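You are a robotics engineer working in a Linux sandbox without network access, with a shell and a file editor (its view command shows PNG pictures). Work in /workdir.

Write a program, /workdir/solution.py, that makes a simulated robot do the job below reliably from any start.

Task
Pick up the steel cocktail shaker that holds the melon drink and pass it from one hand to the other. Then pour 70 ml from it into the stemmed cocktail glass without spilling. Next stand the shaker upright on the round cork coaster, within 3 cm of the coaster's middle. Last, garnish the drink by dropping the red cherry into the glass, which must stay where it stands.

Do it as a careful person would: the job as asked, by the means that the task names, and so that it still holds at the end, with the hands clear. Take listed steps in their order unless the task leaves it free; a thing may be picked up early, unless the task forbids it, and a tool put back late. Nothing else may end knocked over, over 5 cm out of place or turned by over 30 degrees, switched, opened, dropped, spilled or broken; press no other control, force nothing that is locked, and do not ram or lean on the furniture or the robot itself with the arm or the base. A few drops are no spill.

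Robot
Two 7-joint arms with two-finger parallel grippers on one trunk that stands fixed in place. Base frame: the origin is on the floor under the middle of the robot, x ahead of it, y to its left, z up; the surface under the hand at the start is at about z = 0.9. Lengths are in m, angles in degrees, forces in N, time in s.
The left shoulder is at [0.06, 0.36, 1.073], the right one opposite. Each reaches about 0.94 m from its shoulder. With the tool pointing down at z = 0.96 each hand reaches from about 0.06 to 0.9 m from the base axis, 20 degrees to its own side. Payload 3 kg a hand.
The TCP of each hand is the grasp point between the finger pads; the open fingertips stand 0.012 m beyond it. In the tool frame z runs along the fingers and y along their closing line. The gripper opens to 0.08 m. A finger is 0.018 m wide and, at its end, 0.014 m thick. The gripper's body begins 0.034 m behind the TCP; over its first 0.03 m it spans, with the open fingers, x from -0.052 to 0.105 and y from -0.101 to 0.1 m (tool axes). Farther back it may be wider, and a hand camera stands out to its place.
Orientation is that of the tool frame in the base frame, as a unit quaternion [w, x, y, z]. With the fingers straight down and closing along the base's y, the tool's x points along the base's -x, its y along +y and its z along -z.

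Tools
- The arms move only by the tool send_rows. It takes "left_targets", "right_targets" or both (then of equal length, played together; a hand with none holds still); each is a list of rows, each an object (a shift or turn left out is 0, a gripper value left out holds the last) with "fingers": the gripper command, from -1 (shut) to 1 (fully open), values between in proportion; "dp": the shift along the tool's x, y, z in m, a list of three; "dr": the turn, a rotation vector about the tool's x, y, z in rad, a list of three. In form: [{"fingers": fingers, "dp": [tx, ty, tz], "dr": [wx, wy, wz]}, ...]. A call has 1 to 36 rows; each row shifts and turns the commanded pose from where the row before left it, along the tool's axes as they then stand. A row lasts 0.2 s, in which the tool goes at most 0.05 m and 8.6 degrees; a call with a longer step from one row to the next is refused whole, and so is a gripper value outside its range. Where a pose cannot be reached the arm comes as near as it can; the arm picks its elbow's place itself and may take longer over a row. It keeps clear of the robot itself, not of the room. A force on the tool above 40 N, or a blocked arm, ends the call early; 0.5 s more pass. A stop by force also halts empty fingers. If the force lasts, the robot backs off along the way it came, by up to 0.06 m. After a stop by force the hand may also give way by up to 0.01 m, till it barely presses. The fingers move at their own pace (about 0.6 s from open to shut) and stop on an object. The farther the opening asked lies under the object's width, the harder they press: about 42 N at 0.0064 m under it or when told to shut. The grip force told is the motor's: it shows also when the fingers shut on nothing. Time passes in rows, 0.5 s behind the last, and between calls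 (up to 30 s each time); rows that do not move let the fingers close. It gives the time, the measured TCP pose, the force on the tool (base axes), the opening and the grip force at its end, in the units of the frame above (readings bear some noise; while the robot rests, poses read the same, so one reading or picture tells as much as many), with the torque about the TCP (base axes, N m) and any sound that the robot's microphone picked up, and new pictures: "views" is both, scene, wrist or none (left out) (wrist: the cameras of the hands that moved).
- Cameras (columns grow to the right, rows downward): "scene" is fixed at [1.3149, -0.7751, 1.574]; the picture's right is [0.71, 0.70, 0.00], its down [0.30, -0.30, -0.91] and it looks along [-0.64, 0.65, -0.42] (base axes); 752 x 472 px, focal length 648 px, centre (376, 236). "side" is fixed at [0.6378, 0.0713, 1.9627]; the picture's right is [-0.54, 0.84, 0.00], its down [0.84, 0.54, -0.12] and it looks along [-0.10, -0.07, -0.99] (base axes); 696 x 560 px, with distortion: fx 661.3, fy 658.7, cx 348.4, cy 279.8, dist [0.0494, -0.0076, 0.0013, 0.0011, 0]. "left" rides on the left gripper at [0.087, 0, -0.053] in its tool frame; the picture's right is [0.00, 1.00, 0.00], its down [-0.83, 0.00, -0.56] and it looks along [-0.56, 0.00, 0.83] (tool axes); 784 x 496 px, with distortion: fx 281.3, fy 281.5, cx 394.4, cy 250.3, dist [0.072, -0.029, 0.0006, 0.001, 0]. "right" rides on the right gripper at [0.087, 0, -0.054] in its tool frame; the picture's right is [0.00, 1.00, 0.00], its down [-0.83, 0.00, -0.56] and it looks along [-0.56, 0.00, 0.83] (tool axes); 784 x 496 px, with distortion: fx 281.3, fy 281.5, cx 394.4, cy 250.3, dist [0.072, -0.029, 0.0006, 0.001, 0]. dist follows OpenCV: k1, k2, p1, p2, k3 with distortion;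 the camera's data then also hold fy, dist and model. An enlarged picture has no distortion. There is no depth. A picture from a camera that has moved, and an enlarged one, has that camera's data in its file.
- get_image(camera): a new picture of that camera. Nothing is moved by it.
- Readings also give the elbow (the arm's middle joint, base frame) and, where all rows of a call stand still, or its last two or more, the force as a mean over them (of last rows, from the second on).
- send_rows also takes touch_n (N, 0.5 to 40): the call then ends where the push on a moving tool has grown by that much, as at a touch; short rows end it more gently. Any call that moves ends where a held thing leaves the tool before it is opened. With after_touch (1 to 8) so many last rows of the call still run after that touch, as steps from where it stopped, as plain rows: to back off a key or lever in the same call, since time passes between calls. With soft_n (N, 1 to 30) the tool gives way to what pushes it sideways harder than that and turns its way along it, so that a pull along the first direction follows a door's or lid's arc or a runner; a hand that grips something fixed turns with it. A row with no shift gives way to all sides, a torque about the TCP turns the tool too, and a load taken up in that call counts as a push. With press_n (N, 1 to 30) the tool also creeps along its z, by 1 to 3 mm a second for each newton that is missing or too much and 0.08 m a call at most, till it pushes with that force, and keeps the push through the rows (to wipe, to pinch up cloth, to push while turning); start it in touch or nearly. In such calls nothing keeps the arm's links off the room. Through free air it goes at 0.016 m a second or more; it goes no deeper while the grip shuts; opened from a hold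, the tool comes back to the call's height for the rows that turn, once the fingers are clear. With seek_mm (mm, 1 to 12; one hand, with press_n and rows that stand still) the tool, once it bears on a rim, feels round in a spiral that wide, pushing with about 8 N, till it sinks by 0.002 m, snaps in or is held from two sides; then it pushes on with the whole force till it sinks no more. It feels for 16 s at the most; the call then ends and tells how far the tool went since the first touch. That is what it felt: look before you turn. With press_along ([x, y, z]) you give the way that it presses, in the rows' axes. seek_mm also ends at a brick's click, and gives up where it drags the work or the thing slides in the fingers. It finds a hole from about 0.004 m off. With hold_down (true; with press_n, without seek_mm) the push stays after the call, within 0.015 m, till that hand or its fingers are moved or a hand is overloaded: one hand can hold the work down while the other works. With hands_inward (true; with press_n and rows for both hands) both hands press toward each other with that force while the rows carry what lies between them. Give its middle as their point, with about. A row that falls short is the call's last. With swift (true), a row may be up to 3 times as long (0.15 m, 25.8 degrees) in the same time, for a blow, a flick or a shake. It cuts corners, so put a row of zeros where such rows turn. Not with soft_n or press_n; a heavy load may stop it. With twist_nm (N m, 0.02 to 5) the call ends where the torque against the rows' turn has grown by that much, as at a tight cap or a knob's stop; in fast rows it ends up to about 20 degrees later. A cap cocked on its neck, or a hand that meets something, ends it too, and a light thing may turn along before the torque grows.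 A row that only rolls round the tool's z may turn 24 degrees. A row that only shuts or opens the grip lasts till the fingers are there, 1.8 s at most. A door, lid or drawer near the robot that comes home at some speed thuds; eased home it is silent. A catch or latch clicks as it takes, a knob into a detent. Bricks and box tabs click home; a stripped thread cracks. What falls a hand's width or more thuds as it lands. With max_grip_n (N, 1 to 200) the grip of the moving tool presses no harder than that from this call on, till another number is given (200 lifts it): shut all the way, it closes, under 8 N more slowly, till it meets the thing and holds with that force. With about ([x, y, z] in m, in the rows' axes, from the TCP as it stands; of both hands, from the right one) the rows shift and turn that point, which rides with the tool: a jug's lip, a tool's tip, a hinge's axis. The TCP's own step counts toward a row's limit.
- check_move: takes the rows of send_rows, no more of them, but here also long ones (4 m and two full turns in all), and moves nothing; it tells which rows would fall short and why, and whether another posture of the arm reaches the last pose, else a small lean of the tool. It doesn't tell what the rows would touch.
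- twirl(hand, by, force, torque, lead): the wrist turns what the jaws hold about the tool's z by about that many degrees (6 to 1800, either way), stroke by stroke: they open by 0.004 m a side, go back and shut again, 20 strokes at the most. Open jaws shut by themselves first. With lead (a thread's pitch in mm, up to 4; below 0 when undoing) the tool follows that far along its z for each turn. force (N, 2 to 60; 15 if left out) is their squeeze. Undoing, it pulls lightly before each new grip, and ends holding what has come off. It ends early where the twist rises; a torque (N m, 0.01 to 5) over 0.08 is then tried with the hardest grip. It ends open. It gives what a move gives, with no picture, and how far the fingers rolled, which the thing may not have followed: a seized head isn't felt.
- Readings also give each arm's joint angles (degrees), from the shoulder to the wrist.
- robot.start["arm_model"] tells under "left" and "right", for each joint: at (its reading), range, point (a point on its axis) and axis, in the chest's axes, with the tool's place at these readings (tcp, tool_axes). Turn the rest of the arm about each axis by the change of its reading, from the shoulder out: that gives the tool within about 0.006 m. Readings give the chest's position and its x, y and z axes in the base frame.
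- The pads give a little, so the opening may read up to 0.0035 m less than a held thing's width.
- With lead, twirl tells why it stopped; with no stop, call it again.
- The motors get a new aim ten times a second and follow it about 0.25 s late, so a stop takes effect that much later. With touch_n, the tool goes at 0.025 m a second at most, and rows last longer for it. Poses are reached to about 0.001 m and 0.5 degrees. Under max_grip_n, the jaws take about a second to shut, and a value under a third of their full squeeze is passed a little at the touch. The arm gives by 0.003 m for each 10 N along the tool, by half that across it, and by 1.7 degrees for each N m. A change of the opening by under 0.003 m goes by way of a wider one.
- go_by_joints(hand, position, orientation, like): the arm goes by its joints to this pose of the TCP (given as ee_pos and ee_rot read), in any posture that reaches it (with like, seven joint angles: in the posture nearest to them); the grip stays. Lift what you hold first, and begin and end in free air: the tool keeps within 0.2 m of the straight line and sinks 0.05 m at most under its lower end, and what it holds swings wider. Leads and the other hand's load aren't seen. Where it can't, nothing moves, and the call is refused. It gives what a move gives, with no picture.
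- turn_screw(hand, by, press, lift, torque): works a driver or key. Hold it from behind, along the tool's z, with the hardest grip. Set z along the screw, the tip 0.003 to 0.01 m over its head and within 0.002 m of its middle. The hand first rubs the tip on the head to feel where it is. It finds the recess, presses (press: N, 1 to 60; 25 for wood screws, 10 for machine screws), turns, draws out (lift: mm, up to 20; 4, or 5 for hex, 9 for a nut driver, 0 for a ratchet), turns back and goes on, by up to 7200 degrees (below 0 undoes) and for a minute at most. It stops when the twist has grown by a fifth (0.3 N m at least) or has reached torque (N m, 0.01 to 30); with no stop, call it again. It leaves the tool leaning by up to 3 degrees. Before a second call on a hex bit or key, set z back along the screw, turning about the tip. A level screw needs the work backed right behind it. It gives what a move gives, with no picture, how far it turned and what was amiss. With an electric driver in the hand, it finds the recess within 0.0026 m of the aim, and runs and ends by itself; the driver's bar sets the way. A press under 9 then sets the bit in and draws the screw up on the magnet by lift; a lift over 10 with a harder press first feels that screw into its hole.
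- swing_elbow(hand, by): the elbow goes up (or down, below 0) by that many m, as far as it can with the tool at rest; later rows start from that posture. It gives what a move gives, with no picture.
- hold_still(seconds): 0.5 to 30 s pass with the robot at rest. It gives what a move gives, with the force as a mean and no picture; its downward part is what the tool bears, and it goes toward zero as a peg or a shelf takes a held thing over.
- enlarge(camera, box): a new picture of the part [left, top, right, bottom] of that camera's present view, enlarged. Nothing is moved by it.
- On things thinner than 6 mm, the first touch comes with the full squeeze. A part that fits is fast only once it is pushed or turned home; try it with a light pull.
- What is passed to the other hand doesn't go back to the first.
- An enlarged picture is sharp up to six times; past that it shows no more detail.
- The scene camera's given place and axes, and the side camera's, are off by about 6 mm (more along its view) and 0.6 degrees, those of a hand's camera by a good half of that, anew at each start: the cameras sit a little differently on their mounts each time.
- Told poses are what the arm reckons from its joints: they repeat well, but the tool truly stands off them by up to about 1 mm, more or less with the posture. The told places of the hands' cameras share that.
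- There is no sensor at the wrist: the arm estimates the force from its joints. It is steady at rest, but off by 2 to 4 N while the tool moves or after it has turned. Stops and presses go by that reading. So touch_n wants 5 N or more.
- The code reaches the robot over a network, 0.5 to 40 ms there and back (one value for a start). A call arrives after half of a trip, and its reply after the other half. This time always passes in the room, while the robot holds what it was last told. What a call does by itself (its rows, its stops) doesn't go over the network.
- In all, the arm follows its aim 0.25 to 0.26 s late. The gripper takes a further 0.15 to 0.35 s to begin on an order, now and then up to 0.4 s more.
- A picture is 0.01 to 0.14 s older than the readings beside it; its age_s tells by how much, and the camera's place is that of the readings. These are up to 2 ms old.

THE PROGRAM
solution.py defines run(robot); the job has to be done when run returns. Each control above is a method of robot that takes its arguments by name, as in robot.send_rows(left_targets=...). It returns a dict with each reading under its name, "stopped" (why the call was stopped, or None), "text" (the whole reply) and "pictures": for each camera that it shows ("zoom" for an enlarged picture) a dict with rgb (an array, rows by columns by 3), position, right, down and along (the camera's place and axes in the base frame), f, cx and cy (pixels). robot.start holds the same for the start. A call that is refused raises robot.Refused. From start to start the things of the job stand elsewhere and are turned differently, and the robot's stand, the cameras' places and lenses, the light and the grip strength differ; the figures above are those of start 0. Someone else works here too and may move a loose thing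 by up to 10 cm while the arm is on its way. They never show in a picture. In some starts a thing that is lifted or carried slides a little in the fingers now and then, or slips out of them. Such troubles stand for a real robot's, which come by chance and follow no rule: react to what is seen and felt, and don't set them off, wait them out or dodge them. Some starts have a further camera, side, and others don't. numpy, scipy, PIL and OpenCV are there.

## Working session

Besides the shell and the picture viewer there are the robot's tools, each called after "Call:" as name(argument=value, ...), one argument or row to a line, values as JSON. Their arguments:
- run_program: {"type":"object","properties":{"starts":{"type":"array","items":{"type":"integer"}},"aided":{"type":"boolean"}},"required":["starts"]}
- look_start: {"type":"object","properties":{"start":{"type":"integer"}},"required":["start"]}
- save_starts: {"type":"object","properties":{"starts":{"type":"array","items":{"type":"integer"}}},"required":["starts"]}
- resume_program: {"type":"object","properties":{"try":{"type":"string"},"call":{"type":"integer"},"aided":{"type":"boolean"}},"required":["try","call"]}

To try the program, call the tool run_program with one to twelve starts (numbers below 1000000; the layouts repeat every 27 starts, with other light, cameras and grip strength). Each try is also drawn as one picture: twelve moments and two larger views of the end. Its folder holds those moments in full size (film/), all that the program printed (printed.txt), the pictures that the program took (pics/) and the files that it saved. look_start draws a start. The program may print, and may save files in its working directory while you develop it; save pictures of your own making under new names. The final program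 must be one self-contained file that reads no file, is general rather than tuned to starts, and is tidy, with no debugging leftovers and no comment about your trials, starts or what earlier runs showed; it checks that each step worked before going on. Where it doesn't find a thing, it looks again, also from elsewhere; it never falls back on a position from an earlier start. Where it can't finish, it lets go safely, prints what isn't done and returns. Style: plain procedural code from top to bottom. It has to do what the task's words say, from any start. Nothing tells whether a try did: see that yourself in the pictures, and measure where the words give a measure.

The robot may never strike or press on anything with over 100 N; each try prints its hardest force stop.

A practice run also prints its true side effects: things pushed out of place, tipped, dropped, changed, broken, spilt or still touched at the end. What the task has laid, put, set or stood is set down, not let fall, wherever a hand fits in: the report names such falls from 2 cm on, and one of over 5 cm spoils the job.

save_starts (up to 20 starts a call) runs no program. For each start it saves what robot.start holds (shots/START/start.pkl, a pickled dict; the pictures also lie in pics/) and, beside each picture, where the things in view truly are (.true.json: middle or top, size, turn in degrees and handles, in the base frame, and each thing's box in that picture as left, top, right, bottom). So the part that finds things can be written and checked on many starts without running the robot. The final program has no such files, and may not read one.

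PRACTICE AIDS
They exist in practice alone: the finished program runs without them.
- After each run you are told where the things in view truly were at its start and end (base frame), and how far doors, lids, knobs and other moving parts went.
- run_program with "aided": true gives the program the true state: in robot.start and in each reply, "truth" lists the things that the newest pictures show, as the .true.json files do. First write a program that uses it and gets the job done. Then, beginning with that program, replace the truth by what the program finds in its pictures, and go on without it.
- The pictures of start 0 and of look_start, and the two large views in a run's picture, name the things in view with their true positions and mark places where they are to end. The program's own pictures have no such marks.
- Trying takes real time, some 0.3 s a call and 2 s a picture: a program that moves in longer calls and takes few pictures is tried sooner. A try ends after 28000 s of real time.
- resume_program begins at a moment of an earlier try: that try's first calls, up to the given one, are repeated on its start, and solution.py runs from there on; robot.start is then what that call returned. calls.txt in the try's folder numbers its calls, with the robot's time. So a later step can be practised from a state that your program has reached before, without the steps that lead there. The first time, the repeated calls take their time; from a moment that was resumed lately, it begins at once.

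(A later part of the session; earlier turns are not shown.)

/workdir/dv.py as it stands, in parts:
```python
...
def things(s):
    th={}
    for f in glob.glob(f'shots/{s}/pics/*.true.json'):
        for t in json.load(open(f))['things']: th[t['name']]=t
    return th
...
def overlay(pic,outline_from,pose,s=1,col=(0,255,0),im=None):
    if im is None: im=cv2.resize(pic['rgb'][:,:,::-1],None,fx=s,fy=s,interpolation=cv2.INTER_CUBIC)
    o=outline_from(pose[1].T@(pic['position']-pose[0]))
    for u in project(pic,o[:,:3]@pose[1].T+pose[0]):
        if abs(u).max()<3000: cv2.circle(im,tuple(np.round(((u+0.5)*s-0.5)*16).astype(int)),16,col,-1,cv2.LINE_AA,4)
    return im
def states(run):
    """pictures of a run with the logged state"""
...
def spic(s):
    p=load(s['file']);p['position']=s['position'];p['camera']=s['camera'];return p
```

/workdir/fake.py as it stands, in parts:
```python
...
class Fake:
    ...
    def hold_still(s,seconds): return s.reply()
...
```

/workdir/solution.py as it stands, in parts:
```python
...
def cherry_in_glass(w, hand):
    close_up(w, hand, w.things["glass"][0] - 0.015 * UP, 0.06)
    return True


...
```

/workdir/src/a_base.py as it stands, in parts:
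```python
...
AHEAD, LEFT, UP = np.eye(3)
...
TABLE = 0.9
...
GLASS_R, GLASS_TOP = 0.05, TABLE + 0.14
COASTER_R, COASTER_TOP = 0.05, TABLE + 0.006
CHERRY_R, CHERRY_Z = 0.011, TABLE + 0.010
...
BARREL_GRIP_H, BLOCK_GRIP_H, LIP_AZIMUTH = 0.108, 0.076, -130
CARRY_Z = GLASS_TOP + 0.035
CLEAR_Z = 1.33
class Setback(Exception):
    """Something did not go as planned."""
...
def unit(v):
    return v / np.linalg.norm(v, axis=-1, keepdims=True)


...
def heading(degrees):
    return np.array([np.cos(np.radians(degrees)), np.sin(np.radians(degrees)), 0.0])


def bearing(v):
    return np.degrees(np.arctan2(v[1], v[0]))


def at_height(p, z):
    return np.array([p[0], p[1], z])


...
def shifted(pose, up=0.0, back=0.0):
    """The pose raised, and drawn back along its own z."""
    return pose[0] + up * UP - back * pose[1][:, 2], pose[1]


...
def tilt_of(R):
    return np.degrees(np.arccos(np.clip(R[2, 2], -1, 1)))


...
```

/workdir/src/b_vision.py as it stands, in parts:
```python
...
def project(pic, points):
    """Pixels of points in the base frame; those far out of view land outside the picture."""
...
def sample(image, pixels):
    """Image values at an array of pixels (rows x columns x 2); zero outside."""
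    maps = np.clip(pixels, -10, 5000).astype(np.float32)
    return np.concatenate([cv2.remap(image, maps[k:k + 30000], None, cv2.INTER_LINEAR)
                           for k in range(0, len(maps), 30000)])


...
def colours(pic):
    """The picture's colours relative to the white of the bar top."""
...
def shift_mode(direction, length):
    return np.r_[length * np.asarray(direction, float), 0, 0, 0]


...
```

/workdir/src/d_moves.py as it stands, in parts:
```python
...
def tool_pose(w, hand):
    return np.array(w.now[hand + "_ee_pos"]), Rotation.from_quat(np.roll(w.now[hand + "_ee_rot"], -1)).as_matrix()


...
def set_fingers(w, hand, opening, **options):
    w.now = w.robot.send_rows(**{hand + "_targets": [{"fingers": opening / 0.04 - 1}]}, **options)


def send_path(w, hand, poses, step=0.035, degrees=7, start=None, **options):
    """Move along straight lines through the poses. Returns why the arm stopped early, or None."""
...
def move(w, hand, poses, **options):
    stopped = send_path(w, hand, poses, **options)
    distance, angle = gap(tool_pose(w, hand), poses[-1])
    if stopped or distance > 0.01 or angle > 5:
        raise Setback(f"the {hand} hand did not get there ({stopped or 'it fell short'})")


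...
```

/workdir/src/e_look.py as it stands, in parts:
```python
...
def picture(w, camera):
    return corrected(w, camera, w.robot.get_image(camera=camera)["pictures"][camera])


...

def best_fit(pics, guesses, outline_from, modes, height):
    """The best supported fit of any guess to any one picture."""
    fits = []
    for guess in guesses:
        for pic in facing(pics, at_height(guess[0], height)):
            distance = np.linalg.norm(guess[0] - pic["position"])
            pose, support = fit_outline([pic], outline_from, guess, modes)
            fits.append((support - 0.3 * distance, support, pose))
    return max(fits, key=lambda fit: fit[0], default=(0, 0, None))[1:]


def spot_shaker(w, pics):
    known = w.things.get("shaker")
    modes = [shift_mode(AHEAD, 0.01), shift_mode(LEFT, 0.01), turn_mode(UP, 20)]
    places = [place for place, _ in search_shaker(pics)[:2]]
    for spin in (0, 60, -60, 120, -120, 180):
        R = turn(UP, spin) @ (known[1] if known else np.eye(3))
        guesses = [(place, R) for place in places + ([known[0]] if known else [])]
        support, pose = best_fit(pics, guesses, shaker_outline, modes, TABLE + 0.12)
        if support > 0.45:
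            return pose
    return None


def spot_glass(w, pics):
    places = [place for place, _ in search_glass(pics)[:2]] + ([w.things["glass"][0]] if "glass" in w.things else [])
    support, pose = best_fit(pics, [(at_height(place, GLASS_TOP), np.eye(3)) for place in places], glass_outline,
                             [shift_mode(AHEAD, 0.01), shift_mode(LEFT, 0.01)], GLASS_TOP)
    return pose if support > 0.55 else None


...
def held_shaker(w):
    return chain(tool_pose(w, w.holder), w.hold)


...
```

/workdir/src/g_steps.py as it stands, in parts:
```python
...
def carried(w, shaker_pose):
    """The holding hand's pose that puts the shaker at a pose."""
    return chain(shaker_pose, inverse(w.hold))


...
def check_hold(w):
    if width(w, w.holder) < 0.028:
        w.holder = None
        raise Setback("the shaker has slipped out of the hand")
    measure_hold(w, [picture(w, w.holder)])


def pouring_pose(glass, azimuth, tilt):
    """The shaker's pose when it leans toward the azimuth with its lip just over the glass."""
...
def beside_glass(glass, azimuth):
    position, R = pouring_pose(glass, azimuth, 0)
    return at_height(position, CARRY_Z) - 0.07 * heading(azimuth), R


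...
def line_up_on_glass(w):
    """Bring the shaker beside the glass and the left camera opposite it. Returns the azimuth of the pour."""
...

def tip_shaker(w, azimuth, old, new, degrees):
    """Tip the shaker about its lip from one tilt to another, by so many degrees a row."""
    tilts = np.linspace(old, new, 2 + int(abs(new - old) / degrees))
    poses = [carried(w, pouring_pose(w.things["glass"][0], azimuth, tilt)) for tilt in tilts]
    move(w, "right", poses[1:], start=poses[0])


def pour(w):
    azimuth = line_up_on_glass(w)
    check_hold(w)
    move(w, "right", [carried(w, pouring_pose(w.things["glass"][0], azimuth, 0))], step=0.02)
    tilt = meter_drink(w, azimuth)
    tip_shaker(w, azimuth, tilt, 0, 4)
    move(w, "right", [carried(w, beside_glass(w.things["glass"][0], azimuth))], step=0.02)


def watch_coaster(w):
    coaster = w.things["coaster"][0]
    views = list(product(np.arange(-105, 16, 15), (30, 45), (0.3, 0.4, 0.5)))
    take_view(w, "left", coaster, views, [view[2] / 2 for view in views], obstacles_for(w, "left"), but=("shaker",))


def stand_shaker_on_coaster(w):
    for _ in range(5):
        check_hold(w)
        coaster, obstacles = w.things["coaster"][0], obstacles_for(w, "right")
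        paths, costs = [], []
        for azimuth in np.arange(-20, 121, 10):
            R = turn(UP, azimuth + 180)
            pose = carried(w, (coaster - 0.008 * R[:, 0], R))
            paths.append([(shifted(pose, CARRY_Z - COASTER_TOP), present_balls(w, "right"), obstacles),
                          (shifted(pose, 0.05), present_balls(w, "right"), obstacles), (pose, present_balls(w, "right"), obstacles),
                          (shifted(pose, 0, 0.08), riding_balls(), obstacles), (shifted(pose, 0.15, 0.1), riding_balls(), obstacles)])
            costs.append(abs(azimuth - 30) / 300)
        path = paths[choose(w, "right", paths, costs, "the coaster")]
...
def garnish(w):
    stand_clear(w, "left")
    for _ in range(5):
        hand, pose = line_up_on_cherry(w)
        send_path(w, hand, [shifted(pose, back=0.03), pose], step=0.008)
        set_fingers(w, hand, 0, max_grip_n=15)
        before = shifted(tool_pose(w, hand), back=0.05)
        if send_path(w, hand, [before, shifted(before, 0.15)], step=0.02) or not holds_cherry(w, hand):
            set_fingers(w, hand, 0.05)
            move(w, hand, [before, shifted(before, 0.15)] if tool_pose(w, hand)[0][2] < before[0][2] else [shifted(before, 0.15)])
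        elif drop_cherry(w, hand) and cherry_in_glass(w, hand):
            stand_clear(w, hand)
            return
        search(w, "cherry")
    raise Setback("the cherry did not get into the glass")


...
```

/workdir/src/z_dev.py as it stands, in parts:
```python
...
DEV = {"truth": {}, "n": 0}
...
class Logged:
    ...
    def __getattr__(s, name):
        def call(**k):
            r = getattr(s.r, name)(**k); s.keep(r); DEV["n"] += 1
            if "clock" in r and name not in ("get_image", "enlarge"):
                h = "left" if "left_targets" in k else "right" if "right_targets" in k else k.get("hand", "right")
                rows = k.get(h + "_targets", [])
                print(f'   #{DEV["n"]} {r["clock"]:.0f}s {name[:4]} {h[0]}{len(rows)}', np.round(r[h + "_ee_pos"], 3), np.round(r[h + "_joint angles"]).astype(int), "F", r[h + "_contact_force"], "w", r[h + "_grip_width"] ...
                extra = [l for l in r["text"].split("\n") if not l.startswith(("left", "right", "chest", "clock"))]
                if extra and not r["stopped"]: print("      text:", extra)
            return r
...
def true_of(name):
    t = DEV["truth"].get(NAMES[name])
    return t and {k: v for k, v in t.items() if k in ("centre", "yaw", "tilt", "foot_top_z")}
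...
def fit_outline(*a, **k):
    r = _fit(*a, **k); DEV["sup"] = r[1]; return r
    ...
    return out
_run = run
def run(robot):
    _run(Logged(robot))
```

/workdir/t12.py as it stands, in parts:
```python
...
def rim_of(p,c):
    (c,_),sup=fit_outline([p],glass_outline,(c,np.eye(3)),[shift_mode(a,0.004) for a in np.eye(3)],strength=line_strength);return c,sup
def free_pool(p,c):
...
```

```bash
cd /workdir; python3 - <<'E'
s=open('src/a_base.py').read()
s=s.replace('''COASTER_R,''','''# The inside of the glass's bowl: its radius at depths under the rim.
BOWL_DEPTHS = np.array([0.0, 10, 17, 22.4, 27.2, 33.8, 40.6, 45, 48, 49]) / 1000
BOWL_RADII = np.array([49.3, 48.9, 47.4, 45.1, 42.0, 36.8, 28.1, 19.5, 10, 0]) / 1000
COASTER_R,''',1).replace("CARRY_Z =","POUR_ML = 70\nCARRY_Z =")
open('src/a_base.py','w').write(s)
s=open('src/e_look.py').read()
s=s.replace('''def best_fit(pics, guesses, outline_from, modes, height):''','''def best_fit(pics, guesses, outline_from, modes, height, strength):''').replace("fit_outline([pic], outline_from, guess, modes)","fit_outline([pic], outline_from, guess, modes, strength=strength)")
s=s.replace("modes, TABLE + 0.12)","modes, TABLE + 0.12, edge_strength)").replace("0.01)], GLASS_TOP)","0.01)], GLASS_TOP, line_strength)")
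open('src/e_look.py','w').write(s)
s=open('src/g_steps.py').read()
a=s.index('def pour(w)');b=s.index('def watch_coaster')
s=s[:a]+'''def pour(w):
    """Tip the shaker so that the flow dies down as the glass fills, and right it when the measure is reached."""
    azimuth = line_up_on_glass(w)
    box = box_around(picture(w, "left"), w.things["glass"][0] - 0.015 * UP, 0.07)
    poured = drink_in_glass(w, box)
    check_hold(w)
    move(w, "right", [carried(w, pouring_pose(w.things["glass"][0], azimuth, 0))], step=0.02)
    tilt, step, then = 0, 52, w.now["clock"]
    try:
        while True:
            if tilt + step > 102:
                raise Setback(f"the shaker gave only {poured:.0f} ml")
            tip_shaker(w, azimuth, tilt, tilt + step)
            tilt, before = tilt + step, poured
            poured = drink_in_glass(w, box)
            flow, then = max(poured - before, 0) / (w.now["clock"] - then), w.now["clock"]
            if poured + 0.6 * flow > POUR_ML - 0.5:
                break
            wanted = np.clip((POUR_ML - poured) / 4, 1, 6)
            step = np.clip(0.15 * (wanted - flow), -1.5, 1) if poured > 1 else 3 if tilt < 68 else 1.5
    finally:
        tip_shaker(w, azimuth, tilt, 0)
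    move(w, "right", [carried(w, beside_glass(w.things["glass"][0], azimuth))], step=0.02)
    poured = drink_in_glass(w, box)


'''+s[b:]
s=s.replace('''def tip_shaker(w, azimuth, old, new, degrees):
    """Tip the shaker about its lip from one tilt to another, by so many degrees a row."""
    tilts = np.linspace(old, new, 2 + int(abs(new - old) / degrees))''','''def tip_shaker(w, azimuth, old, new):
    """Tip the shaker about its lip from one tilt to another."""
    tilts = np.linspace(old, new, 2 + int(abs(new - old) / 4))''')
s=s.replace(" and cherry_in_glass(w, hand)","")
open('src/g_steps.py','w').write(s)
s=open('src/z_dev.py').read()
s=s.replace('''_run = run
''','''_dg = drink_in_glass
def drink_in_glass(w, box):
    v = _dg(w, box); print(f'  METER {w.now["clock"]:.1f}s tilt {tilt_of(held_shaker(w)[1]):.1f} ml {v:.1f} sup {DEV["sup"]:.2f}', true_of("shaker")); return v
KNOCK = True
if KNOCK:
    def stand_shaker_on_coaster(w):
        p, R = tool_pose(w, "left"); g = w.things["glass"][0]
        move(w, "right", [shifted(tool_pose(w, "right"), 0.12)])
        set_fingers(w, "left", 0)
        d = unit(at_height(g - p, 0))
        send_path(w, "left", [(at_height(p, 1.025), R), (at_height(g, 1.025) + 0.03 * d, R)], step=0.02)
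        w.robot.hold_still(seconds=8)
    def garnish(w): pass
_run = run
''').replace('''if "clock" in r and name not in ("get_image", "enlarge"):''','''if "clock" in r and name not in ("get_image", "enlarge") and (r["stopped"] or len(k.get("right_targets", [0, 0])) != 1 or "fingers" in k["right_targets"][0]):''')
open('src/z_dev.py','w').write(s)
E
cat > src/f_meter.py <<'E'
def box_around(pic, point, reach):
    """The part of a picture that shows what lies within reach of a point."""
    middle, half = project(pic, point), pic["f"] * reach / np.linalg.norm(point - pic["position"])
    return np.clip(np.r_[middle - [half, 0.8 * half], middle + [half, 0.8 * half]], 0, pic["rgb"].shape[1::-1] * 2).astype(int).tolist()


def drink_in_glass(w, box):
    """The drink in the glass in ml, from how high it stands on the bowl's far wall in the left camera's close-up."""
    pic = corrected(w, "left", w.robot.enlarge(camera="left", box=box)["pictures"]["zoom"])
    (rim, _), support = fit_outline([pic], glass_outline, w.things["glass"], [shift_mode(axis, 0.004) for axis in np.eye(3)],
                                    strength=line_strength)
    if support < 0.5:
        raise Setback("the glass is no longer where the drink falls")
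    depths = np.arange(0.004, BOWL_DEPTHS[-1], 0.0001)
    radii = np.interp(depths, BOWL_DEPTHS, BOWL_RADII)
    far = bearing(rim - pic["position"])
    wall = np.array([rim + radii[:, None] * heading(far + side) - depths[:, None] * UP for side in range(-45, 46, 3)])
    green = np.median(sample(colours(pic)[..., 1] - colours(pic)[..., 2], project(pic, wall)), axis=0)
    wet = np.flatnonzero(green > 0.25)
    if len(wet) < 10:
        return 0.0
    dry, full = np.median(green[max(wet[0] - 25, 0):max(wet[0] - 8, 1)]), np.median(green[wet[8:25]])
    share = np.clip((green - dry) / (full - dry), 0, 1)
    share[:max(wet[0] - 8, 0)], share[wet[0] + 8:] = 0, 1
    return float(np.sum(share * np.pi * radii ** 2) * 0.0001 * 1e6)


E
cat > t13.py <<'E'
exec(open('dv.py').read())
from t12 import rim_of,free_pool
corrected=lambda w,c,p:p
for run in sys.argv[1:]:
    for s in [s for s in states(run) if s['zoom']]:
        p=spic(s);w=SimpleNamespace(things=s['things'],robot=SimpleNamespace(enlarge=lambda **k:{'pictures':{'zoom':p}}))
        try: print(s['file'][-12:],round(drink_in_glass(w,0),1),free_pool(p,rim_of(p,s['things']['glass'][0])[0]))
        except Setback as e: print(e)
E
python3 t13.py 010_start2; ./mk.sh dev
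```

```text
043_zoom.png 0.0 None
048_zoom.png 0.0 None
053_zoom.png 0.0 (array([17.3579, 39.6958]), np.float64(4.676476939657502), 24)
058_zoom.png 10.1 (array([28.1228, 40.5505]), np.float64(0.44531670611109436), 72)
063_zoom.png 33.9 (array([37.1951, 33.7795]), np.float64(0.07963918863646696), 78)
068_zoom.png 65.0 (array([41.9846, 27.2455]), np.float64(0.08660850794552089), 67)
073_zoom.png 72.1 (array([42.8871, 25.9891]), np.float64(0.07252331893964348), 75)
078_zoom.png 85.2 (array([44.2995, 23.7954]), np.float64(0.06172412131452004), 64)
083_zoom.png 93.6 (array([45.1375, 22.4412]), np.float64(0.06446192181188554), 61)
119_zoom.png 104.2 None
1334 solution.py
```

Call:
run_program(
  starts=[0,12,5],
  aided=true,
)

```text
start 0: the program ran to its end; ended at 102 s after 93 calls; force stops 0; side effects: cocktail glass was pushed out of place; shaker right is still touched; picture: runs/011_start0/film.png
truly, at the start (base frame, m): right cocktail shaker middle [0.682, 0.238, 0.979], turned -90.0 degrees; cocktail glass middle [0.772, 0.073, 0.97], turned -81.0 degrees; coaster middle [0.638, -0.175, 0.903], turned 19.0 degrees; cocktail cherry middle [0.55, 0.15, 0.91], turned -37.0 degrees; right cocktail shaker strainer middle [0.697, 0.201, 1.105], turned to 102.0 degrees (shut 0.0, open 104.0); right cocktail shaker lid middle [0.703, 0.282, 1.099], turned to 102.1 degrees (shut 0.0, open 104.0)
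truly, at the end (base frame, m): right cocktail shaker middle [0.832, -0.038, 1.273], turned 165.0 degrees; cocktail glass middle [0.823, -0.004, 0.97], turned -85.0 degrees; coaster middle [0.638, -0.175, 0.903], turned 19.0 degrees; cocktail cherry middle [0.55, 0.15, 0.91], turned -37.0 degrees; right cocktail shaker lid middle [0.87, -0.067, 1.393], turned to 102.1 degrees (shut 0.0, open 104.0); right cocktail shaker strainer middle [0.793, -0.04, 1.399], turned to 102.3 degrees (shut 0.0, open 104.0); fourth lane button middle [0.926, -0.004, 0.9], slid to -0.0 (shut 0.0, open 0.003); third lane button middle [0.92, 0.289, 0.9], slid to -0.0 (shut 0.0, open 0.003); lime wedge middle [0.761, -0.3, 0.909], turned -90.0 degrees; fifth lane button middle [0.959, -0.296, 0.9], slid to -0.0 (shut 0.0, open 0.003)
truly, parts that move: right cocktail shaker strainer turns from 0 (shut) to 104 (open) degrees: 102 at the start, 102 to 102.3 on the way, 102.3 at the end; right cocktail shaker lid turns from 0 (shut) to 104 (open) degrees: 102.1 at the start, 101.8 to 102.7 on the way, 102.1 at the end; third lane button slides from 0 (shut) to 3 (open) mm: -0 at the start, -0 to -0 on the way, -0 at the end; fourth lane button slides from 0 (shut) to 3 (open) mm: -0 at the start, -0 to -0 on the way, -0 at the end; fifth lane button slides from 0 (shut) to 3 (open) mm: -0 at the start, -0 to -0 on the way, -0 at the end
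81, 'foot_top_z': [1.032, 1.172]}
  METER 70.0s tilt 78.5 ml 27.6 sup 0.97 {'centre': [0.813, -0.014, 1.101], 'yaw': -159.0, 'tilt': 80, 'foot_top_z': [1.029, 1.172]}
  METER 70.8s tilt 78.6 ml 27.9 sup 0.97 {'centre': [0.814, -0.013, 1.101], 'yaw': -159.0, 'tilt': 80, 'foot_top_z': [1.029, 1.172]}
  METER 71.7s tilt 79.5 ml 27.9 sup 0.97 {'centre': [0.813, -0.013, 1.101], 'yaw': -157.0, 'tilt': 81, 'foot_top_z': [1.031, 1.171]}
  METER 72.6s tilt 80.5 ml 30.9 sup 0.95 {'centre': [0.813, -0.013, 1.102], 'yaw': -156.0, 'tilt': 82, 'foot_top_z': [1.033, 1.171]}
  METER 73.5s tilt 81.0 ml 34.1 sup 0.94 {'centre': [0.813, -0.013, 1.102], 'yaw': -156.0, 'tilt': 82, 'foot_top_z': [1.033, 1.17]}
  METER 74.4s tilt 81.6 ml 38.1 sup 0.94 {'centre': [0.812, -0.011, 1.103], 'yaw': -155.0, 'tilt': 83, 'foot_top_z': [1.035, 1.171]}
  METER 75.3s tilt 81.4 ml 46.1 sup 0.97 {'centre': [0.812, -0.012, 1.103], 'yaw': -155.0, 'tilt': 83, 'foot_top_z': [1.035, 1.171]}
  METER 76.2s tilt 81.4 ml 45.3 sup 0.96 {'centre': [0.812, -0.012, 1.103], 'yaw': -155.0, 'tilt': 83, 'foot_top_z': [1.035, 1.171]}
  METER 77.0s tilt 82.0 ml 46.2 sup 0.96 {'centre': [0.813, -0.011, 1.103], 'yaw': -155.0, 'tilt': 83, 'foot_top_z': [1.036, 1.171]}
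  METER 77.9s tilt 82.6 ml 50.3 sup 0.95 {'centre': [0.812, -0.011, 1.104], 'yaw': -154.0, 'tilt': 84, 'foot_top_z': [1.037, 1.17]}
  METER 78.9s tilt 82.8 ml 60.9 sup 0.95 {'centre': [0.812, -0.011, 1.104], 'yaw': -154.0, 'tilt': 84, 'foot_top_z': [1.038, 1.17]}
  METER 79.8s tilt 81.5 ml 57.3 sup 0.95 {'centre': [0.812, -0.012, 1.103], 'yaw': -155.0, 'tilt': 83, 'foot_top_z': [1.036, 1.171]}
  METER 80.7s tilt 82.0 ml 66.5 sup 0.97 {'centre': [0.812, -0.011, 1.103], 'yaw': -154.0, 'tilt': 83, 'foot_top_z': [1.036, 1.17]}
   #87 86s send r21 [ 0.783 -0.011  1.151] [17 32 -1 83 98 59 64] F [2.5, -2.4, -3.9] w 0.0419 42.4  
   #88 87s send r4 [ 0.824 -0.068  1.153] [12 37 -2 75 95 65 69] F [2.6, -1.7, -4.0] w 0.0419 42.0  
  METER 86.9s tilt 0.3 ml 66.5 sup 0.96 {'centre': [0.831, -0.038, 1.154], 'yaw': 165.0, 'tilt': 2, 'foot_top_z': [1.073, 1.234]}
   #90 88s send r4 [ 0.824 -0.068  1.273] [14 34 -6 65 90 66 82] F [3.0, -2.9, -4.8] w 0.0419 41.6  
   #91 90s send l1 [0.681 0.196 1.075] [  9  10  -6 127 120  65  37] F [-0.3, 1.0, -2.3] w 0.0 32.3  
   #92 93s send l13 [0.788 0.049 1.025] [ 18  35  -2  96 129  54  37] F [-1.2, 1.6, -1.1] w 0.0 32.7  
   #93 102s hold r0 [ 0.824 -0.068  1.273] [14 34 -6 65 90 66 82] F [2.0, -2.8, -4.6] w 0.0419 41.5

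start 12: the program ran to its end; ended at 112 s after 119 calls; force stops 0; side effects: cocktail glass was pushed out of place; shaker right is still touched; picture: runs/011_start12/film.png
truly, at the start (base frame, m): right cocktail shaker middle [0.651, 0.231, 0.979], turned -90.0 degrees; cocktail glass middle [0.672, -0.102, 0.97], turned -82.0 degrees; coaster middle [0.609, -0.306, 0.903], turned 111.0 degrees; cocktail cherry middle [0.638, 0.121, 0.91], turned 90.0 degrees; right cocktail shaker strainer middle [0.666, 0.194, 1.105], turned to 102.0 degrees (shut 0.0, open 104.0); right cocktail shaker lid middle [0.672, 0.275, 1.099], turned to 102.1 degrees (shut 0.0, open 104.0)
truly, at the end (base frame, m): right cocktail shaker middle [0.733, -0.211, 1.274], turned 166.0 degrees; cocktail glass middle [0.765, -0.112, 0.97], turned -74.0 degrees; coaster middle [0.609, -0.306, 0.903], turned 111.0 degrees; cocktail cherry middle [0.638, 0.121, 0.91], turned 90.0 degrees; right cocktail shaker lid middle [0.771, -0.24, 1.395], turned to 101.8 degrees (shut 0.0, open 104.0); right cocktail shaker strainer middle [0.693, -0.213, 1.4], turned to 102.6 degrees (shut 0.0, open 104.0); fourth lane button middle [0.926, -0.054, 0.9], slid to -0.0 (shut 0.0, open 0.003); lime wedge middle [0.71, -0.401, 0.909], turned -90.0 degrees; fifth lane button middle [0.959, -0.346, 0.9], slid to -0.0 (shut 0.0, open 0.003); third lane button middle [0.92, 0.239, 0.9], slid to -0.0 (shut 0.0, open 0.003)
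truly, parts that move: right cocktail shaker strainer turns from 0 (shut) to 104 (open) degrees: 102 at the start, 102 to 102.6 on the way, 102.6 at the end; right cocktail shaker lid turns from 0 (shut) to 104 (open) degrees: 102.1 at the start, 101.6 to 102.9 on the way, 101.8 at the end; third lane button slides from 0 (shut) to 3 (open) mm: -0 at the start, -0 to -0 on the way, -0 at the end; fourth lane button slides from 0 (shut) to 3 (open) mm: -0 at the start, -0 to -0 on the way, -0 at the end; second lane button slides from 0 (shut) to 3 (open) mm: -0 at the start, -0 to -0 on the way, -0 at the end; fifth lane button slides from 0 (shut) to 3 (open) mm: -0 at the start, -0 to -0 on the way, -0 at the end
59.8 sup 0.75 {'centre': [0.716, -0.187, 1.101], 'yaw': -155.0, 'tilt': 82, 'foot_top_z': [1.032, 1.17]}
  METER 81.5s tilt 81.7 ml 59.9 sup 0.79 {'centre': [0.715, -0.187, 1.101], 'yaw': -155.0, 'tilt': 82, 'foot_top_z': [1.032, 1.169]}
  METER 82.4s tilt 82.2 ml 60.3 sup 0.79 {'centre': [0.716, -0.186, 1.101], 'yaw': -154.0, 'tilt': 83, 'foot_top_z': [1.034, 1.169]}
  METER 83.2s tilt 82.2 ml 61.9 sup 0.80 {'centre': [0.715, -0.186, 1.102], 'yaw': -154.0, 'tilt': 83, 'foot_top_z': [1.034, 1.17]}
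  METER 84.1s tilt 82.2 ml 62.5 sup 0.79 {'centre': [0.715, -0.186, 1.102], 'yaw': -154.0, 'tilt': 83, 'foot_top_z': [1.034, 1.17]}
  METER 84.9s tilt 82.7 ml 49.8 sup 0.79 {'centre': [0.715, -0.186, 1.101], 'yaw': -153.0, 'tilt': 83, 'foot_top_z': [1.034, 1.169]}
  METER 85.8s tilt 83.2 ml 45.5 sup 0.81 {'centre': [0.715, -0.185, 1.102], 'yaw': -153.0, 'tilt': 84, 'foot_top_z': [1.035, 1.169]}
  METER 86.6s tilt 84.2 ml 34.6 sup 0.80 {'centre': [0.714, -0.185, 1.103], 'yaw': -152.0, 'tilt': 85, 'foot_top_z': [1.037, 1.168]}
  METER 87.4s tilt 85.4 ml 23.6 sup 0.78 {'centre': [0.714, -0.184, 1.103], 'yaw': -150.0, 'tilt': 86, 'foot_top_z': [1.039, 1.167]}
  METER 88.3s tilt 85.9 ml 21.8 sup 0.79 {'centre': [0.714, -0.184, 1.104], 'yaw': -150.0, 'tilt': 86, 'foot_top_z': [1.041, 1.167]}
  METER 89.1s tilt 86.7 ml 18.9 sup 0.79 {'centre': [0.714, -0.184, 1.105], 'yaw': -149.0, 'tilt': 87, 'foot_top_z': [1.043, 1.167]}
  METER 90.0s tilt 87.9 ml 11.8 sup 0.80 {'centre': [0.713, -0.183, 1.106], 'yaw': -147.0, 'tilt': 88, 'foot_top_z': [1.045, 1.166]}
  METER 90.8s tilt 88.7 ml 107.7 sup 0.76 {'centre': [0.712, -0.183, 1.106], 'yaw': -146.0, 'tilt': 89, 'foot_top_z': [1.047, 1.166]}
   #113 96s send r23 [ 0.686 -0.184  1.149] [  6  12  -7 114  98  78  54] F [-3.2, -0.4, -2.5] w 0.0422 24.6  
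   #114 97s send r4 [ 0.725 -0.24   1.153] [  5  19 -13 105  96  85  57] F [-3.4, 0.1, -4.0] w 0.0422 25.0  
  METER 97.4s tilt 0.2 ml 106.3 sup 0.96 {'centre': [0.733, -0.212, 1.155], 'yaw': 165.0, 'tilt': 1, 'foot_top_z': [1.075, 1.236]}
   #116 99s send r4 [ 0.726 -0.239  1.273] [  5  13 -13  98  93  84  70] F [-1.8, 0.4, -4.8] w 0.0422 24.7  
   #117 100s send l1 [ 0.519 -0.074  1.075] [  21    8   33  131 -129   62  -34] F [-4.2, -1.1, 3.2] w 0.0 19.4  
   #118 103s send l13 [ 0.701 -0.11   1.025] [  19   37   26   98 -143   56  -40] F [-3.2, -0.9, 2.3] w 0.0 19.9  
   #119 112s hold r0 [ 0.726 -0.24   1.273] [  5  13 -13  98  94  84  70] F [-2.6, -0.8, -2.7] w 0.0422 24.9

start 5: the program ran to its end; ended at 115 s after 120 calls; force stops 0; side effects: cocktail glass was pushed out of place; shaker right is still touched; picture: runs/011_start5/film.png
truly, at the start (base frame, m): right cocktail shaker middle [0.548, 0.464, 0.979], turned -90.0 degrees; cocktail glass middle [0.7, 0.155, 0.97], turned -103.0 degrees; coaster middle [0.616, -0.132, 0.903], turned 177.0 degrees; cocktail cherry middle [0.563, 0.3, 0.91], turned -73.0 degrees; right cocktail shaker strainer middle [0.563, 0.427, 1.105], turned to 102.0 degrees (shut 0.0, open 104.0); right cocktail shaker lid middle [0.569, 0.508, 1.099], turned to 102.1 degrees (shut 0.0, open 104.0)
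truly, at the end (base frame, m): right cocktail shaker middle [0.761, 0.046, 1.273], turned 165.0 degrees; cocktail glass middle [0.758, 0.081, 0.97], turned -101.0 degrees; coaster middle [0.616, -0.132, 0.903], turned 177.0 degrees; cocktail cherry middle [0.563, 0.3, 0.91], turned -73.0 degrees; right cocktail shaker lid middle [0.8, 0.016, 1.393], turned to 102.5 degrees (shut 0.0, open 104.0); right cocktail shaker strainer middle [0.722, 0.042, 1.4], turned to 102.8 degrees (shut 0.0, open 104.0); fourth lane button middle [0.876, -0.004, 0.9], slid to -0.0 (shut 0.0, open 0.003); third lane button middle [0.87, 0.289, 0.9], slid to -0.0 (shut 0.0, open 0.003); lime wedge middle [0.66, -0.227, 0.909], turned -90.0 degrees
truly, parts that move: right cocktail shaker strainer turns from 0 (shut) to 104 (open) degrees: 102 at the start, 102 to 102.8 on the way, 102.8 at the end; right cocktail shaker lid turns from 0 (shut) to 104 (open) degrees: 102.1 at the start, 102.1 to 103.7 on the way, 102.5 at the end; second lane button slides from 0 (shut) to 3 (open) mm: -0 at the start, -0 to -0 on the way, -0 at the end; third lane button slides from 0 (shut) to 3 (open) mm: -0 at the start, -0 to -0 on the way, -0 at the end; fourth lane button slides from 0 (shut) to 3 (open) mm: -0 at the start, -0 to -0 on the way, -0 at the end; fifth lane button slides from 0 (shut) to 3 (open) mm: -0 at the start, -0 to -0 on the way, -0 at the end
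'tilt': 82, 'foot_top_z': [1.033, 1.17]}
  METER 83.2s tilt 80.3 ml 64.5 sup 0.96 {'centre': [0.743, 0.071, 1.101], 'yaw': -156.0, 'tilt': 81, 'foot_top_z': [1.031, 1.171]}
  METER 84.1s tilt 80.3 ml 59.2 sup 0.97 {'centre': [0.743, 0.071, 1.101], 'yaw': -156.0, 'tilt': 81, 'foot_top_z': [1.031, 1.171]}
  METER 85.0s tilt 80.8 ml 59.0 sup 0.97 {'centre': [0.742, 0.071, 1.101], 'yaw': -155.0, 'tilt': 81, 'foot_top_z': [1.032, 1.17]}
  METER 85.9s tilt 81.2 ml 58.9 sup 0.98 {'centre': [0.743, 0.071, 1.101], 'yaw': -155.0, 'tilt': 82, 'foot_top_z': [1.032, 1.17]}
  METER 86.8s tilt 81.8 ml 58.8 sup 0.97 {'centre': [0.742, 0.071, 1.101], 'yaw': -155.0, 'tilt': 83, 'foot_top_z': [1.033, 1.169]}
  METER 87.7s tilt 81.8 ml 59.2 sup 0.97 {'centre': [0.742, 0.071, 1.102], 'yaw': -155.0, 'tilt': 83, 'foot_top_z': [1.034, 1.17]}
  METER 88.6s tilt 82.2 ml 65.2 sup 0.96 {'centre': [0.743, 0.072, 1.102], 'yaw': -154.0, 'tilt': 83, 'foot_top_z': [1.035, 1.17]}
  METER 89.5s tilt 81.5 ml 67.2 sup 0.96 {'centre': [0.743, 0.071, 1.102], 'yaw': -155.0, 'tilt': 82, 'foot_top_z': [1.034, 1.171]}
  METER 90.4s tilt 81.5 ml 67.2 sup 0.96 {'centre': [0.743, 0.071, 1.102], 'yaw': -155.0, 'tilt': 82, 'foot_top_z': [1.034, 1.17]}
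  METER 91.3s tilt 81.5 ml 67.3 sup 0.96 {'centre': [0.743, 0.071, 1.102], 'yaw': -155.0, 'tilt': 82, 'foot_top_z': [1.034, 1.17]}
  METER 92.2s tilt 81.5 ml 67.4 sup 0.96 {'centre': [0.743, 0.071, 1.102], 'yaw': -155.0, 'tilt': 82, 'foot_top_z': [1.034, 1.17]}
  METER 93.1s tilt 81.5 ml 62.2 sup 0.98 {'centre': [0.743, 0.071, 1.102], 'yaw': -155.0, 'tilt': 82, 'foot_top_z': [1.034, 1.17]}
  METER 94.0s tilt 82.0 ml 67.8 sup 0.96 {'centre': [0.742, 0.072, 1.102], 'yaw': -155.0, 'tilt': 83, 'foot_top_z': [1.035, 1.17]}
   #114 99s send r21 [0.714 0.072 1.151] [ 25  26   1  92 106  51  58] F [-6.8, 1.2, -4.5] w 0.0419 32.1  
   #115 100s send r4 [0.753 0.015 1.154] [ 20  28  -1  89 102  58  62] F [-6.4, 1.4, -5.8] w 0.0419 31.9  
  METER 100.2s tilt 0.4 ml 62.5 sup 0.97 {'centre': [0.76, 0.046, 1.154], 'yaw': 166.0, 'tilt': 1, 'foot_top_z': [1.074, 1.234]}
   #117 102s send r4 [0.754 0.015 1.273] [21 24 -2 81 94 56 77] F [-8.2, 1.7, -5.6] w 0.0419 31.9  
   #118 104s send l1 [0.605 0.281 1.075] [ -5  -1  -4 141 110  73  37] F [-1.9, 1.1, -2.1] w 0.0 24.4  
   #119 107s send l13 [0.718 0.13  1.024] [  5  22   5 117 126  61  31] F [-1.8, 1.1, -0.1] w 0.0 25.2  
   #120 115s hold r0 [0.754 0.015 1.273] [21 24 -2 81 94 56 77] F [-6.4, 1.2, -3.5] w 0.0419 32.0
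```

```bash
cd /workdir; cat > t14.py <<'E'
exec(open('dv.py').read())
ims=[]
for run,ks in (('011_start12',(-8,-4,-2)),('011_start5',(-4,-3,-1))):
    S=[s for s in states(run) if s['zoom']]
    for k in ks:
        s=S[k];p=spic(s)
        P,sup=fit_outline([p],glass_outline,s['things']['glass'],[shift_mode(a,0.004) for a in np.eye(3)],strength=line_strength)
        print(s['file'],P[0],sup,s['things']['glass'][0],p['position'])
        im=overlay(p,glass_outline,P,col=(0,0,255));ims.append(cv2.resize(im,(520,int(520*im.shape[0]/im.shape[1])),interpolation=cv2.INTER_AREA))
cv2.imwrite('tmp/m.png',np.vstack([np.hstack(ims[:3]),np.hstack(ims[3:])]))
E
python3 t14.py; for r in 0 12 5; do grep -h "HOLD\|PLAN\|SPOT" runs/011_start$r/printed.txt | cut -c1-185; grep METER runs/011_start$r/printed.txt | awk '{printf "%s:%s ",$4,$6}'; echo; done
```

```text
runs/011_start12/pics/114_zoom.png [ 0.6687 -0.1021  1.0426] 0.8122648019883356 [ 0.6718 -0.104   1.04  ] [ 0.4698 -0.0636  1.1638]
runs/011_start12/pics/123_zoom.png [ 0.6685 -0.102   1.0428] 0.7857363500776562 [ 0.6718 -0.104   1.04  ] [ 0.4697 -0.0636  1.1639]
runs/011_start12/pics/127_zoom.png [ 0.6685 -0.102   1.0428] 0.7645148396772293 [ 0.6718 -0.104   1.04  ] [ 0.4697 -0.0636  1.1639]
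runs/011_start5/pics/124_zoom.png [0.6977 0.1567 1.0428] 0.9631241603279069 [0.7004 0.1538 1.04  ] [0.5739 0.3234 1.1581]
runs/011_start5/pics/126_zoom.png [0.6978 0.1565 1.0428] 0.975359766280577 [0.7004 0.1538 1.04  ] [0.5739 0.3234 1.1581]
runs/011_start5/pics/132_zoom.png [0.6981 0.1566 1.0426] 0.9698803988746151 [0.7004 0.1538 1.04  ] [0.574  0.3236 1.1581]
  SPOT #0 shaker ['scene', 'right', 'left', 'side'] shift 0.0 [0.6801 0.2382 0.9   ] -0.9 ERR [-1.9  0.2]
  SPOT #0 glass ['scene', 'right', 'left', 'side'] shift 0.0 [0.7689 0.0718 1.04  ] 0.0 ERR [-3.1 -1.2]
  SPOT #0 coaster ['scene', 'right', 'left', 'side'] shift 0.0 [ 0.635 -0.175  0.906] 0.0 ERR [-3.  0.]
  SPOT #0 cherry ['scene', 'right', 'left', 'side'] shift 0.0 [0.5476 0.1499 0.91  ] 0.0 ERR [-2.4 -0.1]
  PLAN right its waiting place: 1.00 az 100 pitch 4
  PLAN left the shaker: 1.00 az -31 pitch 3
  SPOT #3 shaker ['left'] shift 0.0033 [0.683  0.2366 0.9   ] -0.8 ERR [ 1.  -1.4]
  SPOT #3 glass ['left'] shift None [0.7689 0.0718 1.04  ] 0.0 ERR [-3.1 -1.2]
  SPOT #5 shaker ['left'] shift 0.001 [0.682  0.2372 0.9   ] -0.3 ERR [ 0.  -0.8]
  HOLD #9 ['left'] sup 0.73 tcp [-0.0011  0.0012  0.1075] pitch 2.7 mid [0.6815 0.2375 1.0046] tilt 0.3 yaw -89.8 {'centre': [0.682, 0.238, 1.004], 'yaw': -90.0, 'tilt': 0, 'foot_top_z'
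  HOLD #11 ['left'] sup 0.69 tcp [-0.0036  0.0033  0.1079] pitch 5.5 mid [0.6847 0.2351 1.1547] tilt 2.7 yaw -89.1 {'centre': [0.682, 0.238, 1.154], 'yaw': -90.0, 'tilt': 0, 'foot_top_z
  PLAN left the right hand: 1.00 az -106 pitch 5
  HOLD #14 ['left'] sup 0.63 tcp [-0.0017  0.0015  0.1067] pitch 3.2 mid [ 0.5056 -0.0118  1.1551] tilt 2.6 yaw -164.6 {'centre': [0.506, -0.011, 1.154], 'yaw': -166.0, 'tilt': 3, 'foot
  HOLD #17 ['left', 'right'] sup 0.62 tcp [-0.0014  0.001   0.1067] pitch 2.6 mid [ 0.5059 -0.0114  1.1551] tilt 3.2 yaw -164.6 {'centre': [0.506, -0.011, 1.154], 'yaw': -166.0, 'tilt':
  PLAN left stand clear: 1.00 az -106 pitch 6
  HOLD #23 ['right'] sup 0.49 tcp [0.0494 0.0008 0.0776] pitch 6.1 mid [ 0.5051 -0.0089  1.1535] tilt 3.8 yaw -164.7 {'centre': [0.507, -0.011, 1.153], 'yaw': -165.0, 'tilt': 2, 'foot_t
  PLAN right the glass: 1.00 az 75 pitch 6
  PLAN left a place to look from: 1.00 az -55 pitch 1
  SPOT #26 glass ['left'] shift 0.0027 [0.7714 0.0728 1.04  ] 0.0 ERR [-0.6 -0.2]
  HOLD #29 ['right'] sup 0.52 tcp [ 0.0502 -0.0002  0.0787] pitch 6.4 mid [ 0.8304 -0.0354  1.1537] tilt 0.3 yaw -194.9 {'centre': [0.83, -0.039, 1.153], 'yaw': 165.0, 'tilt': 2, 'foot_
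0.1:0.0 51.5:0.0 54.7:0.0 58.0:0.0 60.6:0.0 63.7:0.0 66.6:0.0 69.9:0.0 71.3:0.0 72.8:0.0 74.1:0.0 75.7:0.0 77.1:0.0 79.0:0.9 80.2:13.4 79.6:23.6 78.5:27.6 78.6:27.9 79.5:27.9 80.5:30.9 81.0:34.1 81.6:38.1 81.4:46.1 81.4:45.3 82.0:46.2 82.6:50.3 82.8:60.9 81.5:57.3 82.0:66.5 0.3:66.5 
  SPOT #0 shaker ['scene', 'right', 'left', 'side'] shift 0.0 [0.6494 0.2304 0.9   ] 0.6 ERR [-1.6 -0.6]
  SPOT #0 glass ['scene', 'right', 'left', 'side'] shift 0.0 [ 0.6694 -0.1005  1.04  ] 0.0 ERR [-2.6  1.5]
  SPOT #0 coaster ['scene', 'right', 'left', 'side'] shift 0.0 [ 0.605 -0.305  0.906] 0.0 ERR [-4.  1.]
  SPOT #0 cherry ['scene', 'right', 'left', 'side'] shift 0.0 [0.6362 0.1217 0.91  ] 0.0 ERR [-1.8  0.7]
  PLAN right its waiting place: 1.00 az 100 pitch 4
  PLAN left the shaker: 1.00 az 11 pitch 3
  SPOT #3 shaker ['left'] shift 0.0028 [0.6522 0.2305 0.9   ] 0.9 ERR [ 1.2 -0.5]
  SPOT #3 glass ['left'] shift None [ 0.6694 -0.1005  1.04  ] 0.0 ERR [-2.6  1.5]
  SPOT #5 shaker ['left'] shift 0.001 [0.6513 0.2303 0.9   ] 1.3 ERR [ 0.3 -0.7]
  HOLD #9 ['left'] sup 0.61 tcp [-0.0017 -0.      0.1074] pitch 2.3 mid [0.6507 0.2292 1.0039] tilt 0.8 yaw -89.6 {'centre': [0.65, 0.229, 1.003], 'yaw': -92.0, 'tilt': 4, 'foot_top_z':
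  HOLD #11 ['left'] sup 0.64 tcp [-0.0012  0.0002  0.1074] pitch 1.8 mid [0.6494 0.2289 1.1537] tilt 1.3 yaw -89.7 {'centre': [0.649, 0.229, 1.153], 'yaw': -92.0, 'tilt': 4, 'foot_top_z
  PLAN left the right hand: 1.00 az -19 pitch 2
  HOLD #14 ['left'] sup 0.80 tcp [-0.0016  0.0004  0.1077] pitch -0.7 mid [ 0.5123 -0.0081  1.1521] tilt 2.3 yaw -121.6 {'centre': [0.513, -0.008, 1.152], 'yaw': -122.0, 'tilt': 2, 'foo
  HOLD #17 ['left', 'right'] sup 0.72 tcp [-0.001   0.0006  0.1071] pitch -1.2 mid [ 0.5113 -0.0079  1.1527] tilt 2.8 yaw -121.0 {'centre': [0.513, -0.007, 1.152], 'yaw': -122.0, 'tilt'
  PLAN left stand clear: 1.00 az -19 pitch 2
  HOLD #23 ['right'] sup 0.63 tcp [0.0454 0.0013 0.0774] pitch 1.2 mid [ 0.5118 -0.0088  1.1483] tilt 1.1 yaw -121.5 {'centre': [0.513, -0.008, 1.151], 'yaw': -122.0, 'tilt': 2, 'foot_t
  PLAN right the glass: 0.80 az 75 pitch 1
  PLAN left a place to look from: 1.00 az -10 pitch 1
  SPOT #26 glass ['left'] shift 0.0042 [ 0.6718 -0.104   1.04  ] 0.0 ERR [-0.2 -2. ]
  HOLD #29 ['right'] sup 0.60 tcp [0.0455 0.0012 0.0774] pitch 1.7 mid [ 0.7298 -0.2085  1.1543] tilt 0.4 yaw -194.9 {'centre': [0.731, -0.21, 1.154], 'yaw': 165.0, 'tilt': 0, 'foot_top
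0.1:0.0 51.7:0.0 54.8:0.0 57.8:0.0 60.6:0.0 63.9:0.0 67.2:0.0 69.8:0.0 71.2:0.0 72.9:0.0 74.4:0.0 76.0:0.0 77.3:0.0 78.8:0.0 80.4:8.7 79.7:23.7 78.5:22.2 79.3:29.3 78.7:33.2 78.8:30.0 79.7:29.8 80.7:35.4 80.7:41.2 80.7:43.7 81.2:45.7 81.7:49.3 81.8:55.0 81.8:57.7 81.3:59.3 81.3:59.8 81.7:59.9 82.2:60.3 82.2:61.9 82.2:62.5 82.7:49.8 83.2:45.5 84.2:34.6 85.4:23.6 85.9:21.8 86.7:18.9 87.9:11.8 88.7:107.7 0.2:106.3 
  SPOT #0 shaker ['scene', 'right', 'left', 'side'] shift 0.0 [0.5443 0.4634 0.9   ] -0.6 ERR [-3.7 -0.6]
  SPOT #0 glass ['scene', 'right', 'left', 'side'] shift 0.0 [0.6919 0.1566 1.04  ] 0.0 ERR [-8.1  1.6]
  SPOT #0 coaster ['scene', 'right', 'left', 'side'] shift 0.0 [ 0.6147 -0.1347  0.906 ] 0.0 ERR [-1.3 -2.7]
  SPOT #0 cherry ['scene', 'right', 'left', 'side'] shift 0.0 [0.5571 0.299  0.91  ] 0.0 ERR [-5.9 -1. ]
  PLAN right its waiting place: 1.00 az 100 pitch 4
  PLAN left the shaker: 0.91 az -31 pitch 3
  SPOT #3 shaker ['left'] shift 0.0064 [0.5507 0.4638 0.9   ] -0.9 ERR [ 2.7 -0.2]
  SPOT #3 glass ['left'] shift None [0.6919 0.1566 1.04  ] 0.0 ERR [-8.1  1.6]
  SPOT #5 shaker ['left'] shift 0.0023 [0.5526 0.4623 0.9   ] -1.8 ERR [ 4.6 -1.7]
  HOLD #9 ['left'] sup 0.76 tcp [-0.      0.0007  0.1062] pitch 3.3 mid [0.5514 0.4625 1.0055] tilt 0.3 yaw -89.8 {'centre': [0.552, 0.463, 1.004], 'yaw': -90.0, 'tilt': 0, 'foot_top_z'
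  HOLD #11 ['left'] sup 0.77 tcp [-0.0002  0.0011  0.1068] pitch 1.8 mid [0.5508 0.4628 1.153 ] tilt 1.4 yaw -88.2 {'centre': [0.551, 0.464, 1.151], 'yaw': -88.0, 'tilt': 2, 'foot_top_z
  PLAN left the right hand: 1.00 az -108 pitch 2
  HOLD #14 ['left'] sup 0.70 tcp [-0.0023  0.0023  0.1069] pitch -3.3 mid [ 0.5048 -0.0143  1.1541] tilt 4.8 yaw -162.0 {'centre': [0.506, -0.013, 1.152], 'yaw': -160.0, 'tilt': 5, 'foo
  HOLD #18 ['left', 'right'] sup 0.67 tcp [-0.0017  0.0019  0.1072] pitch -3.5 mid [ 0.5049 -0.0151  1.1541] tilt 0.2 yaw -163.7 {'centre': [0.506, -0.014, 1.152], 'yaw': -164.0, 'tilt'
  PLAN left stand clear: 1.00 az -111 pitch -3
  HOLD #24 ['right'] sup 0.58 tcp [0.05  0.001 0.078] pitch 5.8 mid [ 0.5038 -0.0121  1.1514] tilt 0.9 yaw -164.1 {'centre': [0.505, -0.015, 1.151], 'yaw': -164.0, 'tilt': 0, 'foot_top_
  PLAN right the glass: 1.00 az 75 pitch 6
  PLAN left a place to look from: 1.00 az -55 pitch 1
  SPOT #27 glass ['left'] shift 0.0089 [0.7004 0.1538 1.04  ] 0.0 ERR [ 0.4 -1.2]
  HOLD #30 ['right'] sup 0.53 tcp [0.0479 0.0009 0.0785] pitch 5.9 mid [0.752  0.0473 1.1549] tilt 0.2 yaw -195.0 {'centre': [0.752, 0.046, 1.154], 'yaw': 166.0, 'tilt': 1, 'foot_top_z'
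0.1:0.0 51.9:0.0 55.0:0.0 57.8:0.0 61.0:0.0 63.8:0.0 66.9:0.0 69.9:0.0 71.5:0.0 72.7:0.0 74.4:0.0 76.1:0.0 77.4:0.0 78.8:2.1 79.2:8.6 79.2:20.2 78.4:18.1 78.8:19.7 79.6:20.4 80.6:24.8 80.6:28.6 80.9:34.8 80.9:34.8 81.7:37.7 82.1:46.9 81.7:53.3 81.0:52.1 81.8:58.2 81.6:64.3 80.3:64.5 80.3:59.2 80.8:59.0 81.2:58.9 81.8:58.8 81.8:59.2 82.2:65.2 81.5:67.2 81.5:67.2 81.5:67.3 81.5:67.4 81.5:62.2 82.0:67.8 0.4:62.5 
```

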